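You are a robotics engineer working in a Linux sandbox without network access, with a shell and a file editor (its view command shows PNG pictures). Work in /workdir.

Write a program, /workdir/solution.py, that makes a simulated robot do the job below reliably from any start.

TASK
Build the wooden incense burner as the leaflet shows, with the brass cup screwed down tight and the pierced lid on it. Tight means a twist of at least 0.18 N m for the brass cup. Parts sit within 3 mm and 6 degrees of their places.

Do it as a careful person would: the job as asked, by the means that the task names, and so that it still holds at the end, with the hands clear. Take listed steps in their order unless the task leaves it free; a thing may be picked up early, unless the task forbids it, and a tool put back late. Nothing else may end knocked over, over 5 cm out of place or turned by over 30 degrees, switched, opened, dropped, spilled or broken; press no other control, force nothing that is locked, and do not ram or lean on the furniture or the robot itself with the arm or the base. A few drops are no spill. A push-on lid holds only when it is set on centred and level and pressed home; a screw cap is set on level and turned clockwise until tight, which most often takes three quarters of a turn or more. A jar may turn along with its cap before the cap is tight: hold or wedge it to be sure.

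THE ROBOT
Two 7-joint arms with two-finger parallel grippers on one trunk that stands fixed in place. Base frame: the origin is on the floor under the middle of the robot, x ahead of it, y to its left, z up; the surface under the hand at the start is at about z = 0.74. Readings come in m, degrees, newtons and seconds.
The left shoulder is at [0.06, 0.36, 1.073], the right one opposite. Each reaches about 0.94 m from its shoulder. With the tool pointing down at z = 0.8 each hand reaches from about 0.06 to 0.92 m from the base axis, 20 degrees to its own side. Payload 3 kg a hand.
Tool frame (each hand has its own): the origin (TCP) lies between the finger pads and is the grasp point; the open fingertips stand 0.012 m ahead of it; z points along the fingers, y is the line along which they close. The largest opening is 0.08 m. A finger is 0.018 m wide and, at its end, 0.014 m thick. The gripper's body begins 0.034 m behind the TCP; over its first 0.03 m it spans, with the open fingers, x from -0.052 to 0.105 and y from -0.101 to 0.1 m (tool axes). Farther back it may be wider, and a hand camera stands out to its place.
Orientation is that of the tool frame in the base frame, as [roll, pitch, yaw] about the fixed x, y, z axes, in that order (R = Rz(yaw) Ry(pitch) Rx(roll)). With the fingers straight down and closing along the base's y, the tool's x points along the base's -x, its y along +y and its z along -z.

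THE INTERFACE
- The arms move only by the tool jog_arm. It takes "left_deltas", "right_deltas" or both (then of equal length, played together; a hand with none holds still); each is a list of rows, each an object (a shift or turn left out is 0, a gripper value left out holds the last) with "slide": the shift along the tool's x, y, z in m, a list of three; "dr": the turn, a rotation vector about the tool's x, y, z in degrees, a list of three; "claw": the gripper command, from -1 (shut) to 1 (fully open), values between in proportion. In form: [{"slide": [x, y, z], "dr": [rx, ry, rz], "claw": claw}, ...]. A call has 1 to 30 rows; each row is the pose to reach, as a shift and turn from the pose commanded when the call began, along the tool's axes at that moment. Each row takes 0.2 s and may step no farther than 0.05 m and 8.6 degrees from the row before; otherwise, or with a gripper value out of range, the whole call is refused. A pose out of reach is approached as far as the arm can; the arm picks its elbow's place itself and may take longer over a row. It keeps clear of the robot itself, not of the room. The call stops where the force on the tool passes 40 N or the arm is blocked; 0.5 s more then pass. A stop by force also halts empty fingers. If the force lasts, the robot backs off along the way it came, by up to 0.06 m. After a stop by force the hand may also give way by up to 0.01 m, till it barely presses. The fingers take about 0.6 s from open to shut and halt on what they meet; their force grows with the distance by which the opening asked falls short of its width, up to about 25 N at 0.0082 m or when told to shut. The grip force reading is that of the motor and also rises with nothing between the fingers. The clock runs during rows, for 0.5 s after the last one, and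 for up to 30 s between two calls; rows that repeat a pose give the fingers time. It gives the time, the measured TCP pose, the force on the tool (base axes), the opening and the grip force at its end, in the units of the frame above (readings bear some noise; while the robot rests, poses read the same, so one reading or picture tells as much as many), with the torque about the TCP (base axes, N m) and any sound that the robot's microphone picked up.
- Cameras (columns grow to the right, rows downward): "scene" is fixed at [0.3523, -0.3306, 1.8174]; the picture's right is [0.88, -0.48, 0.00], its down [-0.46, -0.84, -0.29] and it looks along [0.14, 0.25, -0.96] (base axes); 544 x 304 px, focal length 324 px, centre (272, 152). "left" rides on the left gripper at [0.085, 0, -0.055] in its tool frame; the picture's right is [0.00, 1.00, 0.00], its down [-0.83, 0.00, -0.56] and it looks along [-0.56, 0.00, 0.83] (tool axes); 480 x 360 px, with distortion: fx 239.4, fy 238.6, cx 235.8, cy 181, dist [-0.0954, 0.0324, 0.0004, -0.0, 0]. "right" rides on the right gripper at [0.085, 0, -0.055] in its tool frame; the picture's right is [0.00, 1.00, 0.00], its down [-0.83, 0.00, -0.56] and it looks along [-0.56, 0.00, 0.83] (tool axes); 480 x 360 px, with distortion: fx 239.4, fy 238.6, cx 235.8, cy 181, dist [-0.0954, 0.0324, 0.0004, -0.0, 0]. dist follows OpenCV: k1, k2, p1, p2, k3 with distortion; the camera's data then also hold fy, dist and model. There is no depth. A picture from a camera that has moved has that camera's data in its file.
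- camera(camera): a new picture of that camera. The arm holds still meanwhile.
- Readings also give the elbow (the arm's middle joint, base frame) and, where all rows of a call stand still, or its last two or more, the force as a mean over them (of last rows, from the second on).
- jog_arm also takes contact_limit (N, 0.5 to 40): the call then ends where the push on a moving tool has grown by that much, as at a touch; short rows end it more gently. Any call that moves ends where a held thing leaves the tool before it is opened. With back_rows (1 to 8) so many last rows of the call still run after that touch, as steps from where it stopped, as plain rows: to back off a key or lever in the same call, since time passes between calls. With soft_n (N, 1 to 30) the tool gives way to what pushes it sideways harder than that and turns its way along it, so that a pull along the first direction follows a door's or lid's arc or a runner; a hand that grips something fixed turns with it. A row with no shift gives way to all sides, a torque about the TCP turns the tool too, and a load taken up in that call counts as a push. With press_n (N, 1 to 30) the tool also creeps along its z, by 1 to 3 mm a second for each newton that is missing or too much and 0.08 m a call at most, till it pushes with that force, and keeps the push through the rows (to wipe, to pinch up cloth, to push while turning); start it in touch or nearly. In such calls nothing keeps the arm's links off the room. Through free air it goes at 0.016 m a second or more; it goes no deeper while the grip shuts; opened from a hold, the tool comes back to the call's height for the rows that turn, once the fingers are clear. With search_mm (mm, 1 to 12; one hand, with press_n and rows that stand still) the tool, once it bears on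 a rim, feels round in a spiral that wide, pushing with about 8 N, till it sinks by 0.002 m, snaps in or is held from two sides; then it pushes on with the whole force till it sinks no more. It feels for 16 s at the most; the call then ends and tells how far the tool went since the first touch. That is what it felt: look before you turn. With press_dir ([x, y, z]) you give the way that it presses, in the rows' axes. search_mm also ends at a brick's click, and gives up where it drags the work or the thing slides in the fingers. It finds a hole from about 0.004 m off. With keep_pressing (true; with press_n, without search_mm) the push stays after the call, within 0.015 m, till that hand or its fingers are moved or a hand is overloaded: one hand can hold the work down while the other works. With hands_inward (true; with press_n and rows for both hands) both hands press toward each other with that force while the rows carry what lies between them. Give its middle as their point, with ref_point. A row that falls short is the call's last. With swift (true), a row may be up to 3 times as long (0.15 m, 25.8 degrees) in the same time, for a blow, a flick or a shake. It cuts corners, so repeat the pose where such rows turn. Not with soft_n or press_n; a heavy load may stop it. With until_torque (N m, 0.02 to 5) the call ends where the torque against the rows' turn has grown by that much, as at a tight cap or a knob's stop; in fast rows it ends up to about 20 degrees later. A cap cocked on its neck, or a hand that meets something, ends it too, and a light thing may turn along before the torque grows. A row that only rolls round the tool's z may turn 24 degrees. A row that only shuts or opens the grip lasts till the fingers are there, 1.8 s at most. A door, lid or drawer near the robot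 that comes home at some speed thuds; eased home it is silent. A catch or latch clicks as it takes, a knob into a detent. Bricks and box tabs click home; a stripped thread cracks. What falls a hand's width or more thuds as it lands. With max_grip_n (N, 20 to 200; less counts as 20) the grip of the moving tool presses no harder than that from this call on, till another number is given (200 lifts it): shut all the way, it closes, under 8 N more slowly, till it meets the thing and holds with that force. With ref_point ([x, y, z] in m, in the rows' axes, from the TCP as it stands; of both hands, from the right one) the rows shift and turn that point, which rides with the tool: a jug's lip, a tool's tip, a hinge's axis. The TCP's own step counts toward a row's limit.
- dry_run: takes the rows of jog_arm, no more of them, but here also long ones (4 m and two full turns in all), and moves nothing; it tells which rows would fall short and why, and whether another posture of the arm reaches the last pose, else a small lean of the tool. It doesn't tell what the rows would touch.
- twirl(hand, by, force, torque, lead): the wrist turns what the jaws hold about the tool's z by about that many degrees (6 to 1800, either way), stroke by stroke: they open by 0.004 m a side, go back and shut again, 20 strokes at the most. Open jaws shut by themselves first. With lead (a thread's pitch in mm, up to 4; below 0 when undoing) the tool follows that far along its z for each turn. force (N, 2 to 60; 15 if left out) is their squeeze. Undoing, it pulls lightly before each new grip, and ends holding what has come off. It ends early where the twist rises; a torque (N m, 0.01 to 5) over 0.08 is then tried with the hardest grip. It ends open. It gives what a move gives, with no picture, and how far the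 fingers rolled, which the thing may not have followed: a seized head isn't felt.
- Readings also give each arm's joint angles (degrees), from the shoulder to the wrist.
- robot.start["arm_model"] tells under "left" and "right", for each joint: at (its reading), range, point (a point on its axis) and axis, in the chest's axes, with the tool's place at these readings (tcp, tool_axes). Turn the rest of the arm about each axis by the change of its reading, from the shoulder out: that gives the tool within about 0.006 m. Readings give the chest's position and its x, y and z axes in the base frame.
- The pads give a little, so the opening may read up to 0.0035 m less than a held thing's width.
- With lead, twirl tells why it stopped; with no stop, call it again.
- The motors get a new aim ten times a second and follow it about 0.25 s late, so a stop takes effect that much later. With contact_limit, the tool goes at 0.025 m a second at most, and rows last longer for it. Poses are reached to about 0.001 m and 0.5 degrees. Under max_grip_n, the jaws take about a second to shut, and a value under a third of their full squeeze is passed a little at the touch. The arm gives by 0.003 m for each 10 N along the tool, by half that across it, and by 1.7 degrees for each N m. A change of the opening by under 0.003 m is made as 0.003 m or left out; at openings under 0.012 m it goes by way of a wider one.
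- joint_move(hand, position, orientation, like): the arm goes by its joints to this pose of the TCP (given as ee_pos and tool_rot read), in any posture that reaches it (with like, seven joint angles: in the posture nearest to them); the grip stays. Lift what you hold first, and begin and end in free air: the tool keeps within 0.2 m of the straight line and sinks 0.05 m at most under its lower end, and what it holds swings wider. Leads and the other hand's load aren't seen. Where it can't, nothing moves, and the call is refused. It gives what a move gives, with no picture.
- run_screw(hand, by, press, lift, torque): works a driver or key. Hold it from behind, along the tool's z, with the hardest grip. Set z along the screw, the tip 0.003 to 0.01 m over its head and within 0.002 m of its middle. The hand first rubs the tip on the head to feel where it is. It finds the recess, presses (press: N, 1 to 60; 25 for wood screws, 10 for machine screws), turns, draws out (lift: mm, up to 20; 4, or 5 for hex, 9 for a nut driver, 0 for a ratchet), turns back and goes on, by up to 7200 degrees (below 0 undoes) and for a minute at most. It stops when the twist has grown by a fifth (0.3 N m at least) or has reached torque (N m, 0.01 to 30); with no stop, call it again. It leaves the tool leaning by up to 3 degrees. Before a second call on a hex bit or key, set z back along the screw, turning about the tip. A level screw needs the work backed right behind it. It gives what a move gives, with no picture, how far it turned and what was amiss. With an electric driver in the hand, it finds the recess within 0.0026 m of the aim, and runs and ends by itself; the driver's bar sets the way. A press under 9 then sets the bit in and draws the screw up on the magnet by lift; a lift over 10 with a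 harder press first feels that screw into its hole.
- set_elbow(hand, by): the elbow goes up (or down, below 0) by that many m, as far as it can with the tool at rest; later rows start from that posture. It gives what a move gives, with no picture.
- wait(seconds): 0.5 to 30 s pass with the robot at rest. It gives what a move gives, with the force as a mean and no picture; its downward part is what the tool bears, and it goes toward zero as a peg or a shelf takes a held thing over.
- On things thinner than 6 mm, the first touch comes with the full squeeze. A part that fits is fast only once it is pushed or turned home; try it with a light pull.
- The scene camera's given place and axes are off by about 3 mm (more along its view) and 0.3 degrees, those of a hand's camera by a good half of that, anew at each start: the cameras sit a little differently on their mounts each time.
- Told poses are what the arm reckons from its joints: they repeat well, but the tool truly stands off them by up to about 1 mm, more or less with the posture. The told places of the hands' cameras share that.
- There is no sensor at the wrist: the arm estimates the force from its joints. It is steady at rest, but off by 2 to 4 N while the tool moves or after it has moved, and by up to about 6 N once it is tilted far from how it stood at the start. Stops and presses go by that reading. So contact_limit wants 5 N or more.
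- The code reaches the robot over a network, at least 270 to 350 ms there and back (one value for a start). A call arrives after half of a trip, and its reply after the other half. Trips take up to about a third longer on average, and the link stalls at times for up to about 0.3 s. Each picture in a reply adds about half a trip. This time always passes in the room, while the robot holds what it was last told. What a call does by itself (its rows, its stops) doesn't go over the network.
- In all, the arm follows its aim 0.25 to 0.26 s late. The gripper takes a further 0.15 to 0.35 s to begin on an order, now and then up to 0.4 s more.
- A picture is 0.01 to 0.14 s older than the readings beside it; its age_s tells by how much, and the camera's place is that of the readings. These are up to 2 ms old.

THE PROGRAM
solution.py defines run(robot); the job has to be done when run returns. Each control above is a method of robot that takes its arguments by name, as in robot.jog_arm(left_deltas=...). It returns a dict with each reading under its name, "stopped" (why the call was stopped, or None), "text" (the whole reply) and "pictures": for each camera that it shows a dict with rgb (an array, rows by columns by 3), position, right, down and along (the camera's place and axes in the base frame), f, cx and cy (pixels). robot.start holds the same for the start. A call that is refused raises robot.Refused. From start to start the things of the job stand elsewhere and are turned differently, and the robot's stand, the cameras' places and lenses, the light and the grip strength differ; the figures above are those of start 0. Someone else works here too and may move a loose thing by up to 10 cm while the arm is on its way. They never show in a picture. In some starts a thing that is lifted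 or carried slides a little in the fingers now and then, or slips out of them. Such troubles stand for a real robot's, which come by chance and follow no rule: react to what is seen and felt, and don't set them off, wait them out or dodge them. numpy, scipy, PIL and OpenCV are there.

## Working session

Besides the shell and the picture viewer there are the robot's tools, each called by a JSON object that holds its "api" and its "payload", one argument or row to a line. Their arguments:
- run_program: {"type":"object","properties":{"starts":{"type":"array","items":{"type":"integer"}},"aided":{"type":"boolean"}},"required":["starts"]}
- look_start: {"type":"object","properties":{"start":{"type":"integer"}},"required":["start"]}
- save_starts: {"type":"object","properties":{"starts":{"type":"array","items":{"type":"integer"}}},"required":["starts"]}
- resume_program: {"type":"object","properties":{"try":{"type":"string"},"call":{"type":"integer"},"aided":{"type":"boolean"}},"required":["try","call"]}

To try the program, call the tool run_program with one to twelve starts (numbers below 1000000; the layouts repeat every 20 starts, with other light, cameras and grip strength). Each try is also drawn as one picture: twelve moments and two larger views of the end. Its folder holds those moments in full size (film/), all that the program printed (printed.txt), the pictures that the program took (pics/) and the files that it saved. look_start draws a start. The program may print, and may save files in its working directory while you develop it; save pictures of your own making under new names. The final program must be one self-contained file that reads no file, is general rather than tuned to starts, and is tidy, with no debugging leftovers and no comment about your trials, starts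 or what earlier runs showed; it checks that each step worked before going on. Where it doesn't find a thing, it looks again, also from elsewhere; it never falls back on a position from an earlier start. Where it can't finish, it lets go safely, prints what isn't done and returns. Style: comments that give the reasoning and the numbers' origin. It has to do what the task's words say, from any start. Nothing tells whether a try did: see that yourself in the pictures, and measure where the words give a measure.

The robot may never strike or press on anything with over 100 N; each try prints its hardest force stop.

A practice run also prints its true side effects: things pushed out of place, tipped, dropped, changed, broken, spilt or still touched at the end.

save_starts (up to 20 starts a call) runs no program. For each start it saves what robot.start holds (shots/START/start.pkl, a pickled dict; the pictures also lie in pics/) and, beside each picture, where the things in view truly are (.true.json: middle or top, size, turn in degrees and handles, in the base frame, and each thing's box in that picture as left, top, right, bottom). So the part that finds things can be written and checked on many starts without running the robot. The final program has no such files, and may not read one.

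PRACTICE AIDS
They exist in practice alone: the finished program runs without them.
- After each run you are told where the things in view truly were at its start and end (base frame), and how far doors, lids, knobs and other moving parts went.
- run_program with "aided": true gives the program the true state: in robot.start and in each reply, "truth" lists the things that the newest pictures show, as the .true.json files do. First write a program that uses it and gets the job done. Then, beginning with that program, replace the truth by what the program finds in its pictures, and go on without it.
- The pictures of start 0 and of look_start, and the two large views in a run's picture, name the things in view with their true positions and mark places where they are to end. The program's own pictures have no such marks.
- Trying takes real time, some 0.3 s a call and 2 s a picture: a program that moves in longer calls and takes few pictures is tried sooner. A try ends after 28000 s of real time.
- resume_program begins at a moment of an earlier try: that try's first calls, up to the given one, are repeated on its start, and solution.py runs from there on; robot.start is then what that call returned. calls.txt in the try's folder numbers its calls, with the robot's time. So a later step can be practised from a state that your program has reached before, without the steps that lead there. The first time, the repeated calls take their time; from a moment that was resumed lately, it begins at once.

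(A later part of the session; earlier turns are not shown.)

View /workdir/v/a718.png

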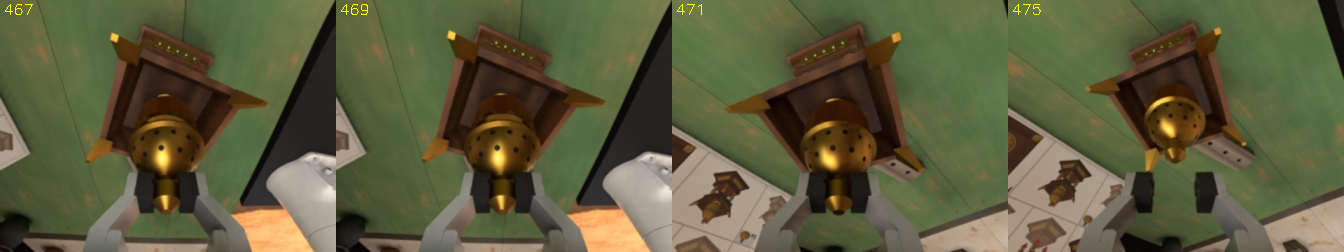

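View /workdir/v/a712.png

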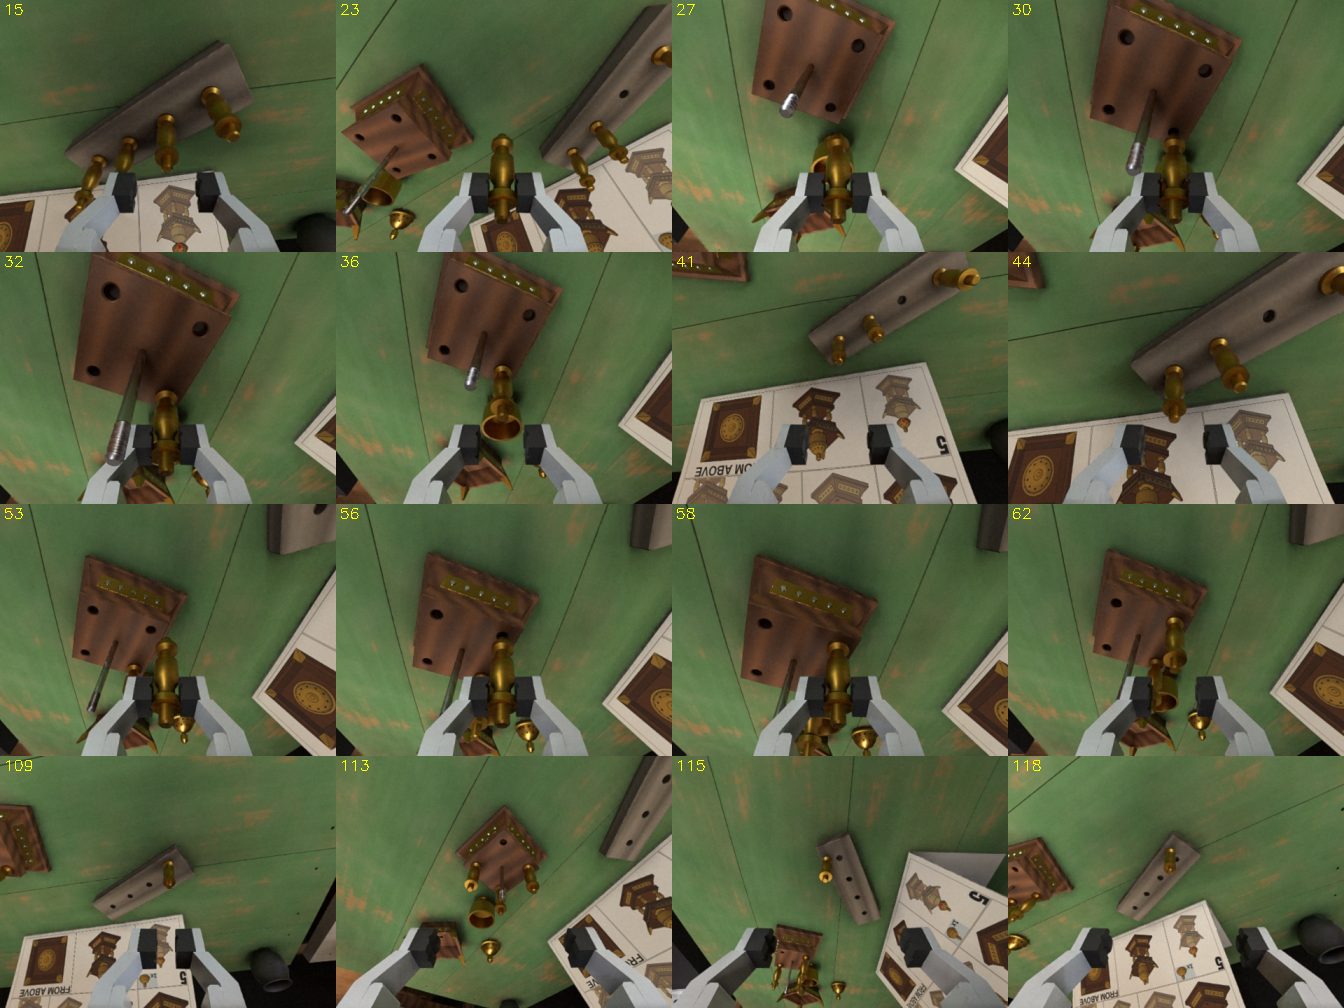

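View /workdir/v/a719.png

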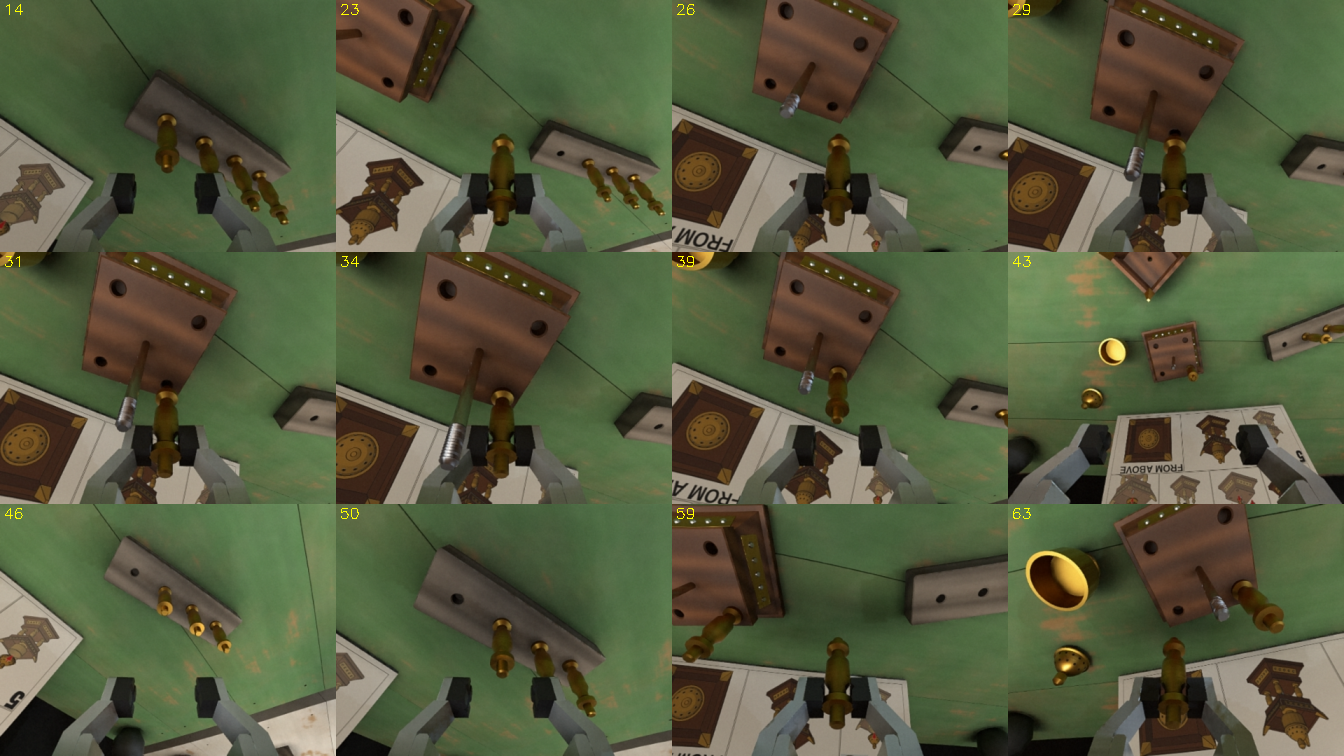

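```bash
cd /workdir && python t30.py 096_start712 4 0.7 120 126 134 141 145 147 149 152 166 171 186 190 192 194 200 208; cp v/a.png v/a712.png; ls runs/096_start719/pics | grep png | sort -n | sed -n 18,75p | cut -d_ -f1 | tr '\n' ' '; python t30.py 096_start719 4 0.7 77 80 90 94 98 100 103 105 ; cp v/a.png v/a719.png; sed -n 460,690p src/e_build.py
```

```text
063 065 068 071 077 080 090 094 098 100 103 105 108 110 114 116 119 121 123 126 128 130 133 139 142 150 154 156 158 160 172 176 178 180 182 188 196 199 201 204 206 209 213 215 217 219 221 224 227 229 231 234 236 238 241 246 248 250         return min(self.hand.width + 11 * MM, 0.08)

    def let_go(self, opening):
        self.part = None
        self.hand.grip(opening)
        self.hand.go(backed(self.hand.aim, 40 * MM), step=10 * MM)

    def resting_places(self):
        """A spread of good spots for the held part, each with how unwelcome it is."""
        burner = self.table.last_seen["burner"].pose
        builders = [hand for hand in self.hands if hand.stretch(burner) < REACH]
        radius = length(SHAPES[self.part].corners[:, :2]).max()
        places = []
        for spot, gap in self.table.free_spots():
            if gap > radius + 25 * MM and self.hand.at_ease(spot):
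                cramped = max(radius + 0.1 - gap, 0) / MM        # room for a hand at any yaw
                handy = any(hand.at_ease(spot) for hand in builders)
                way = length((spot - self.hand.pose.p)[:2])
                places.append((spot, cramped + 20 * way + 60 * (not handy)))
        return sorted(places, key=lambda place: place[1])[:60:2]

    def ways_to_set_down(self, lean):
        """Poses of the hand, at that lean, in which the held part just touches a free spot."""
        corners = self.grip(SHAPES[self.part].corners)
        for spot, penalty in self.resting_places():
            outward = unit((spot - self.hand.shoulder) * [1, 1, 0])
            for yaw in range(0, 360, 30):
                tool = hand_pose(spot, yaw, lean)
                # Leaning outward, away from the shoulder, is what the wrist does best.
                yield Option(tool.raised(TABLE_Z - tool(corners)[:, 2].min()),
                             self.release_opening(), penalty - 20 * tool.axis @ outward)

    def choose_set_down(self, height):
        """Upright, or tilted no more than it recovers from; else where it can be stood up next."""
        lean = yaw_and_lean(self.grip.inverse())[1]
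        for slack in RIGHTS_ITSELF[self.part]:
            eased = lean - unit(lean) * min(slack, length(lean))
            option = self.choose(self.ways_to_set_down(eased), height)
            if option:
                return option
        points = self.table.obstacles()
        options = []
        lean = yaw_and_lean(self.taken)[1]
        if (self.taken @ self.grip).tilt > UPSIDE_DOWN:
            lean = (0, -30, 0)                           # onto its side, as far as the camera lets
        for option in self.ways_to_set_down(lean):
            next_grasp = next(iter(grasps(self.part, option.tool @ self.grip)))
            options.append(option._replace(penalty=option.penalty + self.cost(next_grasp, points)))
        # With no room anywhere else, it goes back to where it was.
        return self.choose(options, height) or Option(self.taken, self.release_opening())

    def set_down(self):
        """Puts the held part on a free spot of the table and looks how it stands."""
        hand, name = self.hand, self.part
        option = self.choose_set_down(LOW + 55 * MM)
        tool = option.tool
        hand.follow([*self.way_to(tool, LOW), tool.raised(30 * MM)])     # it may have slid so far
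        hand.feel(tool.raised(-1.5 * MM), 8)
        log('down', hand.pose, hand.reading('wrist_force'), hand.reply['stopped'])  #DEV
        self.table.put(name, tool @ self.grip)
        self.let_go(option.opening)
        upright = hand_pose(tool.p, yaw_and_lean(tool)[0])
        hand.travel(upright.at_height(self.carry_height() + 55 * MM))
        self.look(name)
        hand.unwind()

    # ------------------------------------------------------------ joining

    def hover_at(self, seat):
        """Carries the part over a seat and looks; gives the seat, turned as suits the hand."""
        yaws = range(0, 360, 90) if self.part == "crown" else np.arange(22.5, 360, 45)
        seats = [seat @ Pose(R=turn(UP, yaw)) for yaw in yaws]
        if self.part != "crown":
            self.grip = without_spin(self.grip, Pose(R=DOWN))
        floor = LOW if self.part == "pillar" else self.carry_height()
        for _ in range(5):
            hold = self.grip.inverse()
            pose = self.find("burner").pose
            option = self.choose([Option(pose @ place @ hold, self.release_opening(), seat=place)
                                  for place in seats], floor + hold.p[2])
            if not option:
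                raise Setback(f"held like this, the {self.part} can't be brought to its seat")
            way = self.way_to(option.tool.shifted(self.sidestep(option.tool)), floor)
            log('way', *[f'{length((t.p - pose.p)[:2]) / MM:.0f}@{t.height / MM:.0f}' for t in way])  #DEV
            afar = [tool for tool in way if length((tool.p - pose.p)[:2]) > 0.12]
            if floor == LOW and length((way[0].p - pose.p)[:2]) > 0.18:
                self.hand.follow(afar)               # someone may have moved the burner in the way
                self.look()
                continue
            self.hand.follow(way)
            self.look("burner")
            if "burner" in self.table.things:
                moved = (pose @ seat).inverse() @ self.table.things["burner"].pose @ seat
                slid = length(self.grip.inverse().p - hold.p)
                if length(moved.p) < 8 * MM and abs(wrap(moved.yaw)) < 5 and slid < 5 * MM:
                    return option.seat
        raise Moved("the burner isn't where it was")

    def compare(self, seat):
        """The held part's pose and that of its seat, both from one new picture."""
        view = self.hand.look()
        held = self.measure_grip(view)
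        seen = self.table.refit(view, "burner", [held])
        if not seen:
            raise Moved("the burner isn't where it was")
        # The burner stands level, whatever slight tilt its fit has taken on.
        goal = Pose((seen.pose @ seat).p, turn(UP, seen.pose.yaw) @ seat.R)
        log('compare', seen, 'off', ((held.pose.p - goal.p) @ view.tool.R / MM).round(1))  #DEV
        return held.pose, goal if self.part == "crown" else without_spin(goal, held.pose)

    def align(self, seat):
        """Centres the part 5 mm above its first touch; gives the way down to its seat."""
        gap = FIRST_TOUCH[self.part] + 5 * MM
        self.hand.creep((self.table.things["burner"].pose @ seat).raised(gap) @ self.grip.inverse())
        # After a miss, aim 0.8 mm aside, another way each time, in case the picture misleads.
        aside = turn(UP, 137 * self.misses)[0] * 0.8 * MM * (self.misses > 1)
        for _ in range(6):
            held, goal = self.compare(seat)
            shift, angles = goal.raised(gap).p + aside - held.p, rotvec(goal.R @ held.R.T)
            if length(shift[:2]) < 0.6 * MM and length(angles) < 0.7:
                return gap - shift[2]
            if length(shift[:2]) > 12 * MM:
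                raise Moved("the burner isn't where it was")
            # The joints stick by about 0.5 mm and then overshoot, so go only most of the way.
            nudge = Pose(held.p + 0.8 * shift, rotmat(0.8 * angles) @ held.R) @ held.inverse()
            self.hand.go(nudge @ self.hand.aim, step=5 * MM)
        return gap - 0.2 * shift[2]

    def push_down(self, way):
        # The lid's blunt lip sticks on the cup's rim if it is 1 mm off; while it turns, it slides
        # in from 2 mm off.  Clockwise, so that it can't loosen the cup.
        spin = turn(UP, -45 if self.part == "lid" else 0)
        aim = self.hand.aim
        centre = aim(self.grip.p)
        self.hand.feel(Pose(centre, spin).raised(-way) @ aim.shifted(-centre))

    def join(self, seat):
        """Sets the held part into its seat and sees that it is home; keeps hold of it."""
        hand = self.hand
        seat = self.hover_at(seat)
        way = self.align(seat)
        before = self.grip
        for _ in range(2):                           # a brush on the way can end a push early
            self.push_down(way + 3 * MM)             # 3 mm past the seat make a push of 10 N
            log('push', hand.reading('wrist_force'), hand.reply['stopped'])  #DEV
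            held, goal = self.compare(seat)
            way = held.height - goal.height
            centred = length((held.p - goal.p)[:2]) < 3 * MM and held.tilt < 4
            if way < 1.9 * MM or not centred:
                break
        if way >= 1.9 * MM or not centred:
            self.misses += 1
            raise Setback(f"the {self.part} didn't go home")
        self.misses = 0
        # If the seat has drawn the part's lower end aside, the hand follows to right it.
        drawn = hand.aim.R @ (self.grip.p - before.p) * [1, 1, 0]
        if length(drawn) > 0.8 * MM:
            hand.go(hand.aim.shifted(drawn))
            self.compare(seat)  #DEV

    # ------------------------------------------------------------ checking

    def inspect(self, sides, extra=None):
        """Pictures of the burner, each with its fit; extra is a shape that may stand on it.

        A side is a turn of the wrist, or None for a picture from where the hand is.
        """
        for side in sides:
            pose = self.find("burner").pose
            view = self.hand.look() if side is None else self.look_at(pose.p, side)
            burner = self.table.refit(view, "burner", [Thing(extra, pose)] if extra else [])
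            if burner:
                yield view, burner
            else:
                self.table.update(view, "burner")

    def sits(self, name, seat, sides=(None, 50, -10, 20)):
        """Whether a part is seen in its seat; in doubt, the hand looks from other sides too."""
        for view, burner in self.inspect(sides, SHAPES[name].placed(seat)):
            goal = burner.pose @ seat
            part = fit([view], Thing(SHAPES[name], goal), SEATED, [burner])
            log('sits', name, burner, part, 'off', ((part.pose.p - goal.p) @ view.tool.R / MM).round(1), round(shows_through(view, burner, part), 2))  #DEV
            # The lid's outline also fits the open cup, but then the cup's inside shows through.
            least = max(0.4, shows_through(view, burner, part) + 0.15)
            if part.score > least and length(part.pose.p - goal.p) < 2.5 * MM:
                return True
        return False

    def confirm(self, name, seat):
        if not self.sits(name, seat):
            self.lose(name)
            raise Setback(f"the {name} didn't stay in its seat")

    def count_pillars(self):
        """Sees which holes are empty: whatever falls on a pillar can knock it out."""
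        self.table.model_burner(SHAPES["uncounted foot"])
        scores, astray = [], set()
        for view, foot in self.inspect((20, -20, 60)):
            pillars = pillars_in(view, Thing(SHAPES["foot"], foot.pose), PILLAR_SEATS)
            scores.append([pillar.score for pillar in pillars])
            log('count', foot, np.round(scores[-1], 2), [round(length(p.pose.p - foot.pose(s.p)) / MM, 1) for p, s in zip(pillars, PILLAR_SEATS)])  #DEV
            # One that has slipped may have dropped into a hole, or may stand just beside it.
            for seat, pillar in zip(PILLAR_SEATS, pillars):
                offset = length(pillar.pose.p - foot.pose(seat.p))
                if pillar.score > PILLAR_SHOWS and offset > 3 * MM:
                    astray.add(seat)
            holes = [seat for seat, best in zip(PILLAR_SEATS, np.max(scores, 0))
                     if best < PILLAR_SHOWS or (seat in astray and seat in self.holes)]
            if holes == self.holes:
                break
            self.table.tumbled.add("pillar")
        if not scores:
            raise Moved("the burner isn't where it was")
        self.holes = holes
        filled = [SHAPES["pillar"].placed(seat) for seat in PILLAR_SEATS if seat not in holes]
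        self.table.model_burner(sum(filled, SHAPES["foot"]))

    def take_stock(self):
        """Counts the pillars and seeks a missing one at once, as it may lie in the hand's way."""
        table = self.table
        if self.look_on_burner("crown"):             # caught on the rod, it hides the pillars
            self.pick("crown")
            self.set_down()
        self.count_pillars()
        table.forget_strays_on_foot()                # they may be in a hole after all
        table.sought |= set(self.todo())
        with suppress(Setback):                      # it may show once the others are gone
            self.search("pillar", lambda: "pillar" in table.things
                        or len(table.racked) >= len(self.holes))
        self.counted = True
```

View /workdir/v/a712.png

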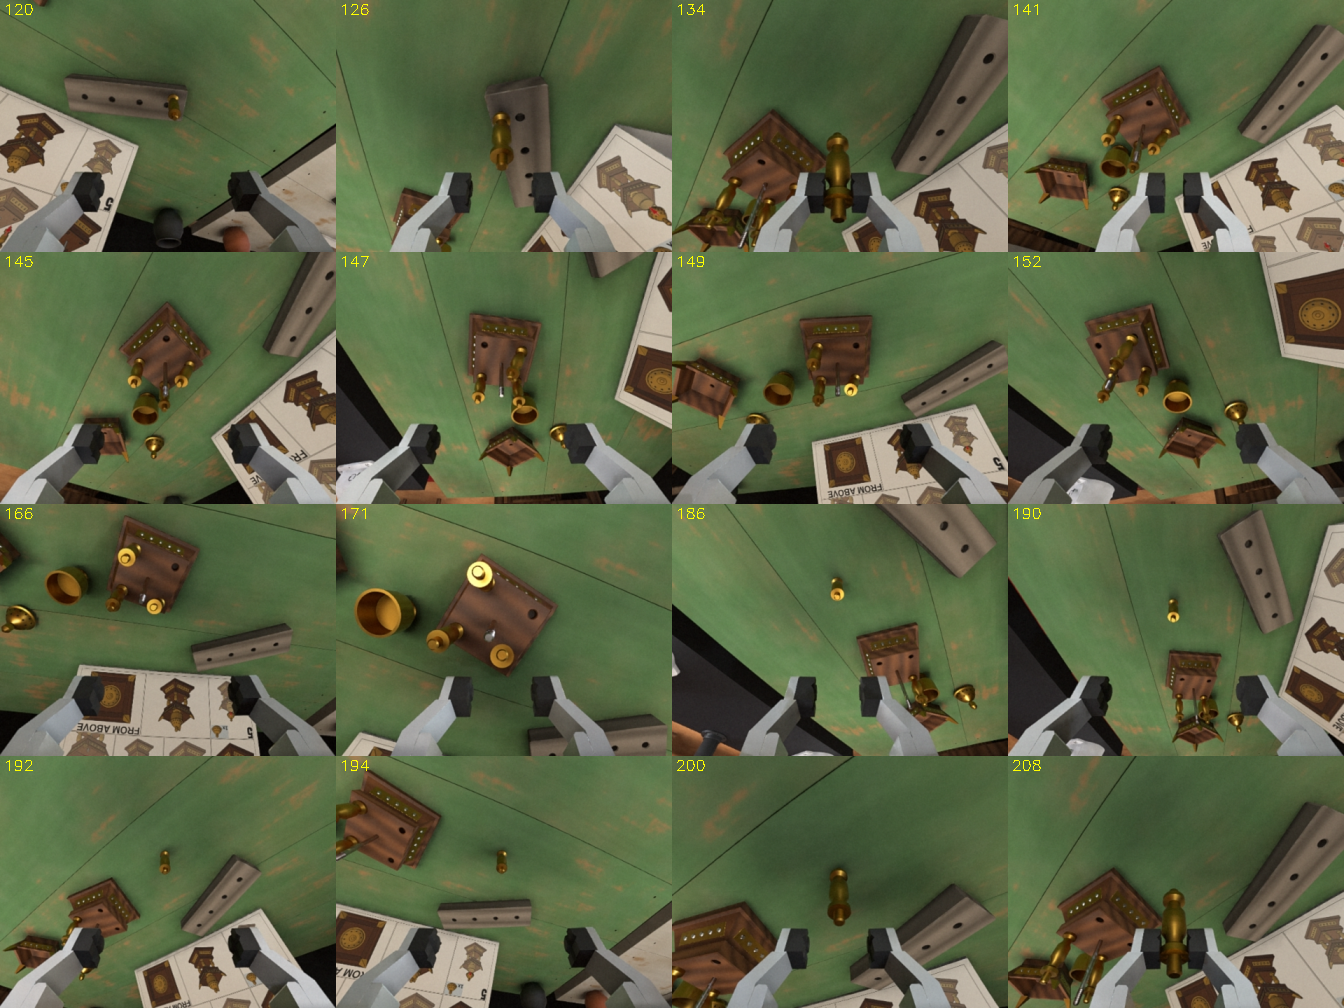

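View /workdir/v/a719.png

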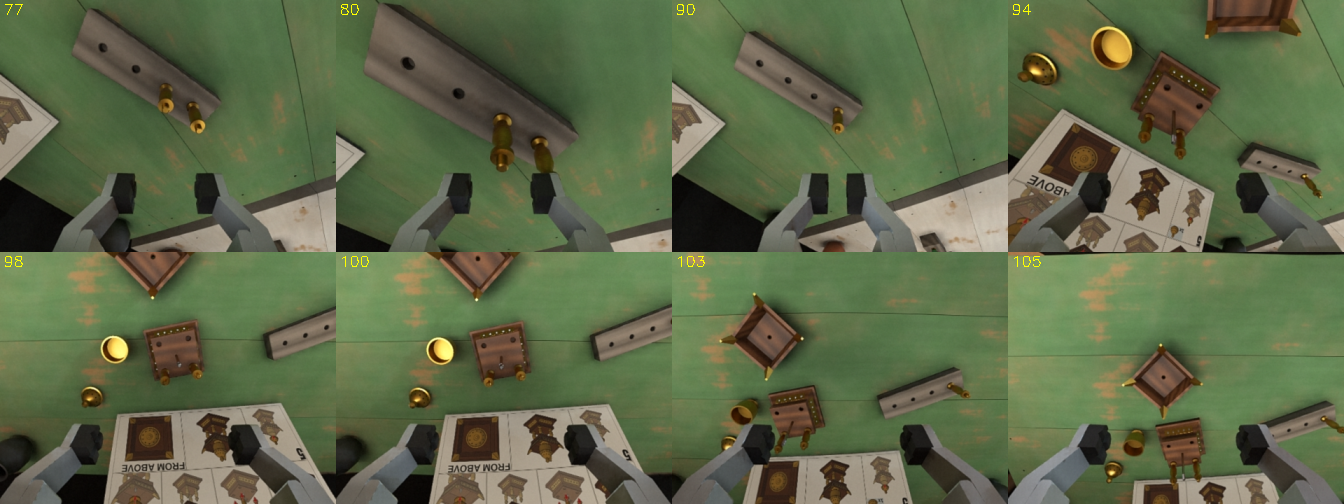

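```bash
cd /workdir; cat src/c_hands.py
```

```text
# ---------------------------------------------------------------- the hands

class Setback(Exception):
    """A step didn't work out; it is begun again, with a fresh look and a fresh grip."""


class Moved(Setback):
    """A thing isn't where it was seen last; what the hand holds is still held well."""


DOWN = np.diag([-1.0, 1.0, -1.0])
HIGH = 0.30          # TCP height at which the hand passes over the 0.265 m leaflet
REACH = 0.72         # from the shoulder, level; beyond it the fingers barely point down
TOUCH_N = 12         # the force reading jumps by up to 6 N where a move turns back
# By the arm's model, the wrist joint lies so far behind the TCP and so far off the tool's axis.
WRIST_BACK, WRIST_ASIDE = 0.207, 0.088
WRIST_RADIUS = 0.06  # its housing, as the scene camera shows it


def hand_pose(p, yaw, lean=(0, 0, 0)):
    """Fingers down with the camera behind them, then leant (a rotation vector) and yawed."""
    return Pose(p, turn(UP, yaw) @ rotmat(lean) @ DOWN)


def yaw_and_lean(pose):
    yaw = Pose(R=swing(pose.axis, -UP) @ pose.R).yaw
    return yaw, rotvec(turn(UP, -yaw) @ pose.R @ DOWN)


def hand_boxes(opening):
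    """Lower and upper corners, in the tool's frame, of boxes round the half of a hand at +y."""
    y = opening / MM / 2
    return np.array([[(-9, y, -8), (9, y + 15, 12)],             # fingertip
                     [(-10.5, y + 8, -22), (10.5, y + 24, -8)],  # finger
                     [(-10.5, y + 8, -36), (10.5, y + 27, -22)],
                     [(-32, 0, -110), (32, 101, -34)],           # palm
                     [(-52, 0, -260), (52, 50, -45)],            # wrist and its plug
                     [(0, 0, -90), (105, 30, -40)]]) * MM        # camera


def clearance(tool, opening, points):
    """The smallest gap between a hand and the points."""
    low, high = hand_boxes(opening).transpose(1, 0, 2)
    local = tool.inverse()(points[length(points - tool.p) < 0.3])[:, None]
    local[..., 1] = abs(local[..., 1])
    beyond = np.maximum(low - local, local - high)
    return (length(np.maximum(beyond, 0)) + np.minimum(beyond.max(-1), 0)).min(initial=1)


def table_gap(tool, opening):
    """The height of the lowest point of a hand and its wrist."""
    low, high = hand_boxes(opening).transpose(1, 0, 2)
    x, y, z = tool.R[2]
    boxes = np.minimum(low * [x, -abs(y), z], high * [x, -abs(y), z]).sum(1)
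    wrist = -WRIST_BACK * z - WRIST_ASIDE * np.hypot(x, y) - WRIST_RADIUS
    return tool.height + min(boxes.min(), wrist)


class Hand:
    """One arm with its gripper and camera, moved by poses in the base frame."""

    def __init__(self, robot, name):
        self.robot, self.name, self.reply = robot, name, robot.start
        self.side = 1 if name == "left" else -1
        self.shoulder = np.add(self.reply["chest position"],
                               self.reply["arm_model"][name]["point"][0])
        # Beside the work, out of the other arm's way.
        self.parked = hand_pose([0.42, 0.5 * self.side, TABLE_Z + HIGH], 0)
        self.aim, self.samples = self.pose, 1
        self.mount_errors = []
        self.view_of(self.reply["pictures"][name])

    def reading(self, key):
        return self.reply[f"{self.name}_{key}"]

    @property
    def pose(self):
        angles = self.reading("tool_rot")
        return Pose(self.reading("ee_pos"), Rotation.from_euler("xyz", angles, True).as_matrix())

    @property
    def width(self):
        return self.reading("grip_width")

    def view_of(self, picture):
        """Any picture of the open fingers high above the table also calibrates the camera."""
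        if not self.mount_errors or (self.width > 0.078 and self.pose.height > 0.25):
            self.mount_errors.append(mount_error(View(picture, self.pose, self.width)))
        return View(picture, self.pose, self.width, np.median(self.mount_errors, axis=0))

    def look(self):
        return self.view_of(self.robot.camera(camera=self.name)["pictures"][self.name])

    def stretch(self, pose):
        return length((pose.p - self.shoulder)[:2])

    def at_ease(self, point):
        return REACH / 2 < self.stretch(Pose(point)) < REACH

    def middle_yaw(self, pose):
        """The yaw at which the last joint is in the middle of its range of +-164 degrees."""
        return bearing(pose.p - self.shoulder) - 45 * self.side

    def wrist_turn(self, pose):
        return wrap(yaw_and_lean(pose)[0] - self.middle_yaw(pose))

    def wrist_gap(self, tool, points):
        """The gap between the wrist's housing and the points, to about 30 mm."""
        centre = tool(-UP * WRIST_BACK)
        # The joint's axis is square to the way to the elbow, which is over the shoulder, and the
        # forearm joins it from one side.
        axis = unit(np.cross(tool.axis, self.shoulder + 0.25 * UP - centre))
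        joint = centre + WRIST_ASIDE * np.cross(axis, tool.axis)
        gaps = [length(points - end).min(initial=1) for end in (joint, joint + 0.09 * axis)]
        return min(gaps) - WRIST_RADIUS

    def path(self, start, goal, step):
        """A straight way on which the wrist turns through its middle, never past its stop."""
        a, b = (np.r_[pose.p, self.middle_yaw(pose) + self.wrist_turn(pose), yaw_and_lean(pose)[1]]
                for pose in (start, goal))
        stations = [a, b]
        if abs(b[3] - a[3]) > 45:        # a hand that leans far is righted while it turns
            stations[1:1] = [np.r_[q[:4], 0, 0, 0] for q in (a, b) if length(q[4:]) > 30]
        poses = []
        for a, b in zip(stations, stations[1:]):
            angle = abs(b[3] - a[3]) + length(b[4:] - a[4:])
            count = int(max(length(b[:3] - a[:3]) / step, angle / 8)) + 1    # 8.6 are allowed
            poses += [hand_pose(q[:3], q[3], q[4:]) for q in np.linspace(a, b, count + 1)[1:]]
        return poses

    def route(self, stations, step):
        legs = zip([self.aim, *stations], stations)
        return [pose for start, end in legs for pose in self.path(start, end, step)]

    def rows(self, poses, opening=None):
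        claw = {} if opening is None else {"claw": opening / 0.04 - 1}
        steps = [self.aim.inverse() @ pose for pose in poses]
        return {f"{self.name}_deltas": [{"slide": step.p.round(6).tolist(),
                                         "dr": rotvec(step.R).round(4).tolist(), **claw}
                                        for step in steps]}

    def play(self, poses, opening=None, **options):
        """Runs through the poses; tells why it was stopped, or None."""
        for first in range(0, len(poses), 20):       # no call turns by more than half a circle
            part = poses[first:first + 20]
            self.reply = self.robot.jog_arm(**self.rows(part, opening), **options)
            self.aim, stopped = part[-1], self.reply["stopped"]
            if stopped:
                break
        self.follow_aim(bool(stopped) or "press_n" in options)
        if stopped and "left the tool" in stopped:
            raise Setback("the part slipped out of the fingers")
        return stopped

    def follow_aim(self, loaded):
        """Rows count from the commanded pose, which isn't told: average the readings for it."""
        miss = self.aim.inverse() @ self.pose
        self.samples = 0 if loaded or difference(self.aim, self.pose) > 5 else self.samples + 1
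        share = 1 / np.clip(self.samples, 1, 6)
        self.aim = self.aim @ Pose(share * miss.p, rotmat(share * rotvec(miss.R)))

    def follow(self, stations, opening=None, step=0.04, slack=0.0, **options):
        """A move through free air, which has to arrive; a touch within slack of its end does."""
        stopped = self.play(self.route(stations, step), opening, **options)
        if stopped and length(self.pose.p - stations[-1].p) >= slack:
            raise Setback(f"the {self.name} hand has met something")
        if difference(self.pose, stations[-1]) > 20:
            self.unwind()
            raise Setback(f"the {self.name} hand didn't reach far enough")

    def go(self, goal, opening=None, step=0.04):
        self.follow([goal], opening, step)

    def creep(self, goal, slack=0.0):
        self.follow([goal], step=5 * MM, slack=slack, contact_limit=TOUCH_N)

    def feel(self, goal, limit=TOUCH_N):
        """Goes on at 10 mm a second until it touches; tells whether it did."""
        return bool(self.play(self.path(self.aim, goal, 2 * MM), contact_limit=limit))

    def grip(self, opening):
        self.play([self.aim], opening)

    def rise(self, height, aside=(0, 0, 0)):
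        """20 mm slowly, as a peg may have to leave its hole; then up and aside."""
        start = self.aim
        if height > start.height + 5 * MM:
            clear = start.at_height(min(height, start.height + 20 * MM))
            away = clear.shifted(aside).at_height(height)
            if self.play(self.path(start, clear, 5 * MM) + self.path(clear, away, 0.025)):
                raise Setback(f"the {self.name} hand is caught")

    def travel(self, goal, opening=None):
        self.rise(min(goal.height, 0.24))            # above the finished burner, 0.219 m high
        self.go(goal, opening)

    def reaches(self, *goals):
        poses = [self.aim.at_height(max(self.aim.height, goals[0].height))]
        for goal in goals:
            poses += self.path(poses[-1], goal, 0.04)[::-4][::-1]
        return "every row is in reach" in self.robot.dry_run(**self.rows(poses[:30]))["text"]

    def park(self):
        if length(self.pose.p - self.parked.p) > 0.02:
            self.travel(self.parked)

    def unwind(self):
        """Leant grips can leave the upper arm or the forearm turned far round, near its stops."""
        if max(map(abs, self.reading("joint angles")[:5:2])) < 100:
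            return
        # A move by the joints swings wide, so it is only made high above the work.
        aloft = self.parked.raised(0.1)
        self.rise(aloft.height)
        self.play(self.path(self.aim, aloft, 0.04))
        if self.pose.height > HIGH - 0.05:
            angles = Rotation.from_matrix(aloft.R).as_euler("xyz", True)
            with suppress(self.robot.Refused):       # then it has to do as it is
                self.reply = self.robot.joint_move(
                    hand=self.name, position=aloft.p.tolist(), orientation=angles.tolist(),
                    like=self.robot.start[f"{self.name}_joint angles"])
                self.follow_aim(True)
```

```bash
cd /workdir && cat xd.py; echo ------; cat xk.py; echo ------; cat xs.py; for r in 051 054 055 056 060 071 080 082 083 094 095 096; do echo -n "$r: tries $(ls -d runs/${r}_* 2>/dev/null | wc -l) slips "; cat runs/${r}_*/printed.txt 2>/dev/null | grep -c "slipped out"; done
```

```text
def run(robot):
    spy = _Spy(robot); b = Builder(spy); b.insist(b.survey)
    rng = np.random.default_rng(int(robot.start['pictures']['left']['rgb'].sum()))
    def truth():
        out = {}
        for cam in ('scene', 'left', 'right'):
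            for t in spy.camera(camera=cam)['truth']: out[(t['name'].split()[-1], *t['centre'])] = t['tilt']
        return out
    before = truth()
    def drop():
        nonlocal before
        b.table.sought = {'burner', 'rack', *b.todo()}
        if not b.part: b.fetch('pillar')
        hand = b.hand; foot = b.find('burner').pose
        b.grip = without_spin(b.grip, Pose(R=DOWN)); hold = b.grip.inverse()
        h = rng.choice([.076, .156]); step = rng.choice([.01, .03]); d = rng.uniform(.04, .15)
        pts = np.concatenate([t.pose(t.shape.dots) for t in b.table.others('burner')] + [b.table.leaflet()]); pts = pts[pts[:, 2] > TABLE_Z + .065]
        low = b.table.obstacles(b.table.things['burner'])
        dirs = [turn(UP, a) @ unit((hand.shoulder - foot.p) * [1, 1, 0]) for a in rng.uniform(-50, 50, 6)]
        u = max(dirs, key=lambda u: min(.08, KDTree(low[:, :2]).query((foot.p + np.outer([.1, .15, .2], u))[:, :2])[0].min()))
        lean = yaw_and_lean(hold)[1]
        def at(r, z):
            t = hand_pose(foot.p + u * r + UP * z, bearing(-u), lean); return t.shifted(t.p - t(b.grip.p))
        r0 = d + 4 * step
        hand.go(at(r0, .17)); hand.go(at(r0, h))
        rs = [max(r0 - k * step, .04) for k in range(1, 8)]
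        poses = [at(r, h) for r in rs] + [at(rs[-1], h)] * 3; rows = hand.rows(poses)
        for r in list(rows.values())[0][3:]: r['claw'] = (hand.width + .008) / .04 - 1
        hand.reply = spy.jog_arm(**rows); hand.aim = poses[-1]; hand.follow_aim(True)
        b.lose('pillar'); b.part = None
        hand.rise(.3); hand.grip(.08); now = truth(); b.look(); hand.park(); now.update(truth())
        land = at(d, 0)(b.grip.p)
        new = [(k, t) for k, t in now.items() if k[0] == 'pillar' and abs(k[3] - .791) > .002]
        f0, f1 = ([np.array(k[1:3]) for k in T if k[0] == 'foot'] for T in (before, now))
        open('drops.txt', 'a').write(repr((float(h), float(step), round(float(d), 3), [round(float(length(np.array(k[1:3]) - land[:2])), 3) for k, t in new], [k[3] for k, t in new], round(float(length(f0[0] - f1[0])), 3) if f0 and f1 else None, _N[0])) + '\n')
        before = now
    for _ in range(10):
        if not b.insist(drop): break
def print(*a): log('PRINT', *a)
------

# drop injection at a random moment of a carry; WHICH = {(part, nth fetch)}; STOP = end after the pillars
WHICH = {('crown', 0), ('cup', 0), ('lid', 0)}; STOP = False
_cnt = {}; _arm = [None]; _rng = [None]
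_fetch = Builder.fetch
def _fe(s, name):
    if _rng[0] is None: _rng[0] = np.random.default_rng(int(s.hands[0].robot.start['pictures']['left']['rgb'].sum()))
    _arm[0] = None; _fetch(s, name)
    k = _cnt[name] = _cnt.get(name, -1) + 1
    if (name, k) in WHICH: _arm[0] = int(_rng[0].integers(0, 24 if name == 'pillar' else 16))
Builder.fetch = _fe
_play = Hand.play
def _pl(s, poses, opening=None, **o):
    if _arm[0] is None or opening is not None: return _play(s, poses, opening, **o)
    if _arm[0] >= len(poses) and 'contact_limit' not in o:
        _arm[0] -= len(poses); return _play(s, poses, opening, **o)
    k = min(_arm[0], len(poses) - 1, 15); _arm[0] = None
    poses = (poses + [poses[-1]] * 3)[:k + 4]; rows = s.rows(poses)
    for r in list(rows.values())[0][k:]: r['claw'] = min((s.width + .006) / .04 - 1, 1)
    s.reply = s.robot.jog_arm(**rows); s.aim = poses[-1]; s.follow_aim(True); log('INJECT', k, s.pose)
    raise Setback("INJECTED slip")
Hand.play = _pl
class _Done(Exception): pass
if STOP:
    def _add(s, name): raise _Done
    Builder.add = _add
    _run2 = run
    def run(robot):
        try: _run2(robot)
        except _Done: print('PILLARS DONE')
------

def show(tag, r, h='left', near=None):
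    if 'time_s' in r: print(tag, r['time_s'], r[h+'_ee_pos'], r[h+'_tool_rot'], 'F', r[h+'_wrist_force'], r[h+'_moment'], 'w', r[h+'_grip_width'], r[h+'_grip_force'], [l[:90] for l in r['text'].split('\n') if l.startswith(('heard','stopped'))])
    for t in r.get('truth') or []:
        if near is not None and np.linalg.norm(np.subtract(t['centre'][:2], near)) < 0.1: print('    ', tag, t['name'], t['centre'], t['yaw'], t['tilt'])
def bare_hand(robot, name='left'):
    h = Hand.__new__(Hand); h.robot, h.name, h.reply, h.side = robot, name, robot.start, 1 if name=='left' else -1
    h.shoulder = np.array([.06,.36*h.side,1.073]); h.aim, h.samples = h.pose, 1
    return h
051: tries 10 slips 4
054: tries 12 slips 4
055: tries 10 slips 4
056: tries 10 slips 4
060: tries 4 slips 1
071: tries 12 slips 1
080: tries 6 slips 4
082: tries 12 slips 1
083: tries 8 slips 12
094: tries 10 slips 6
095: tries 10 slips 0
096: tries 11 slips 7
```

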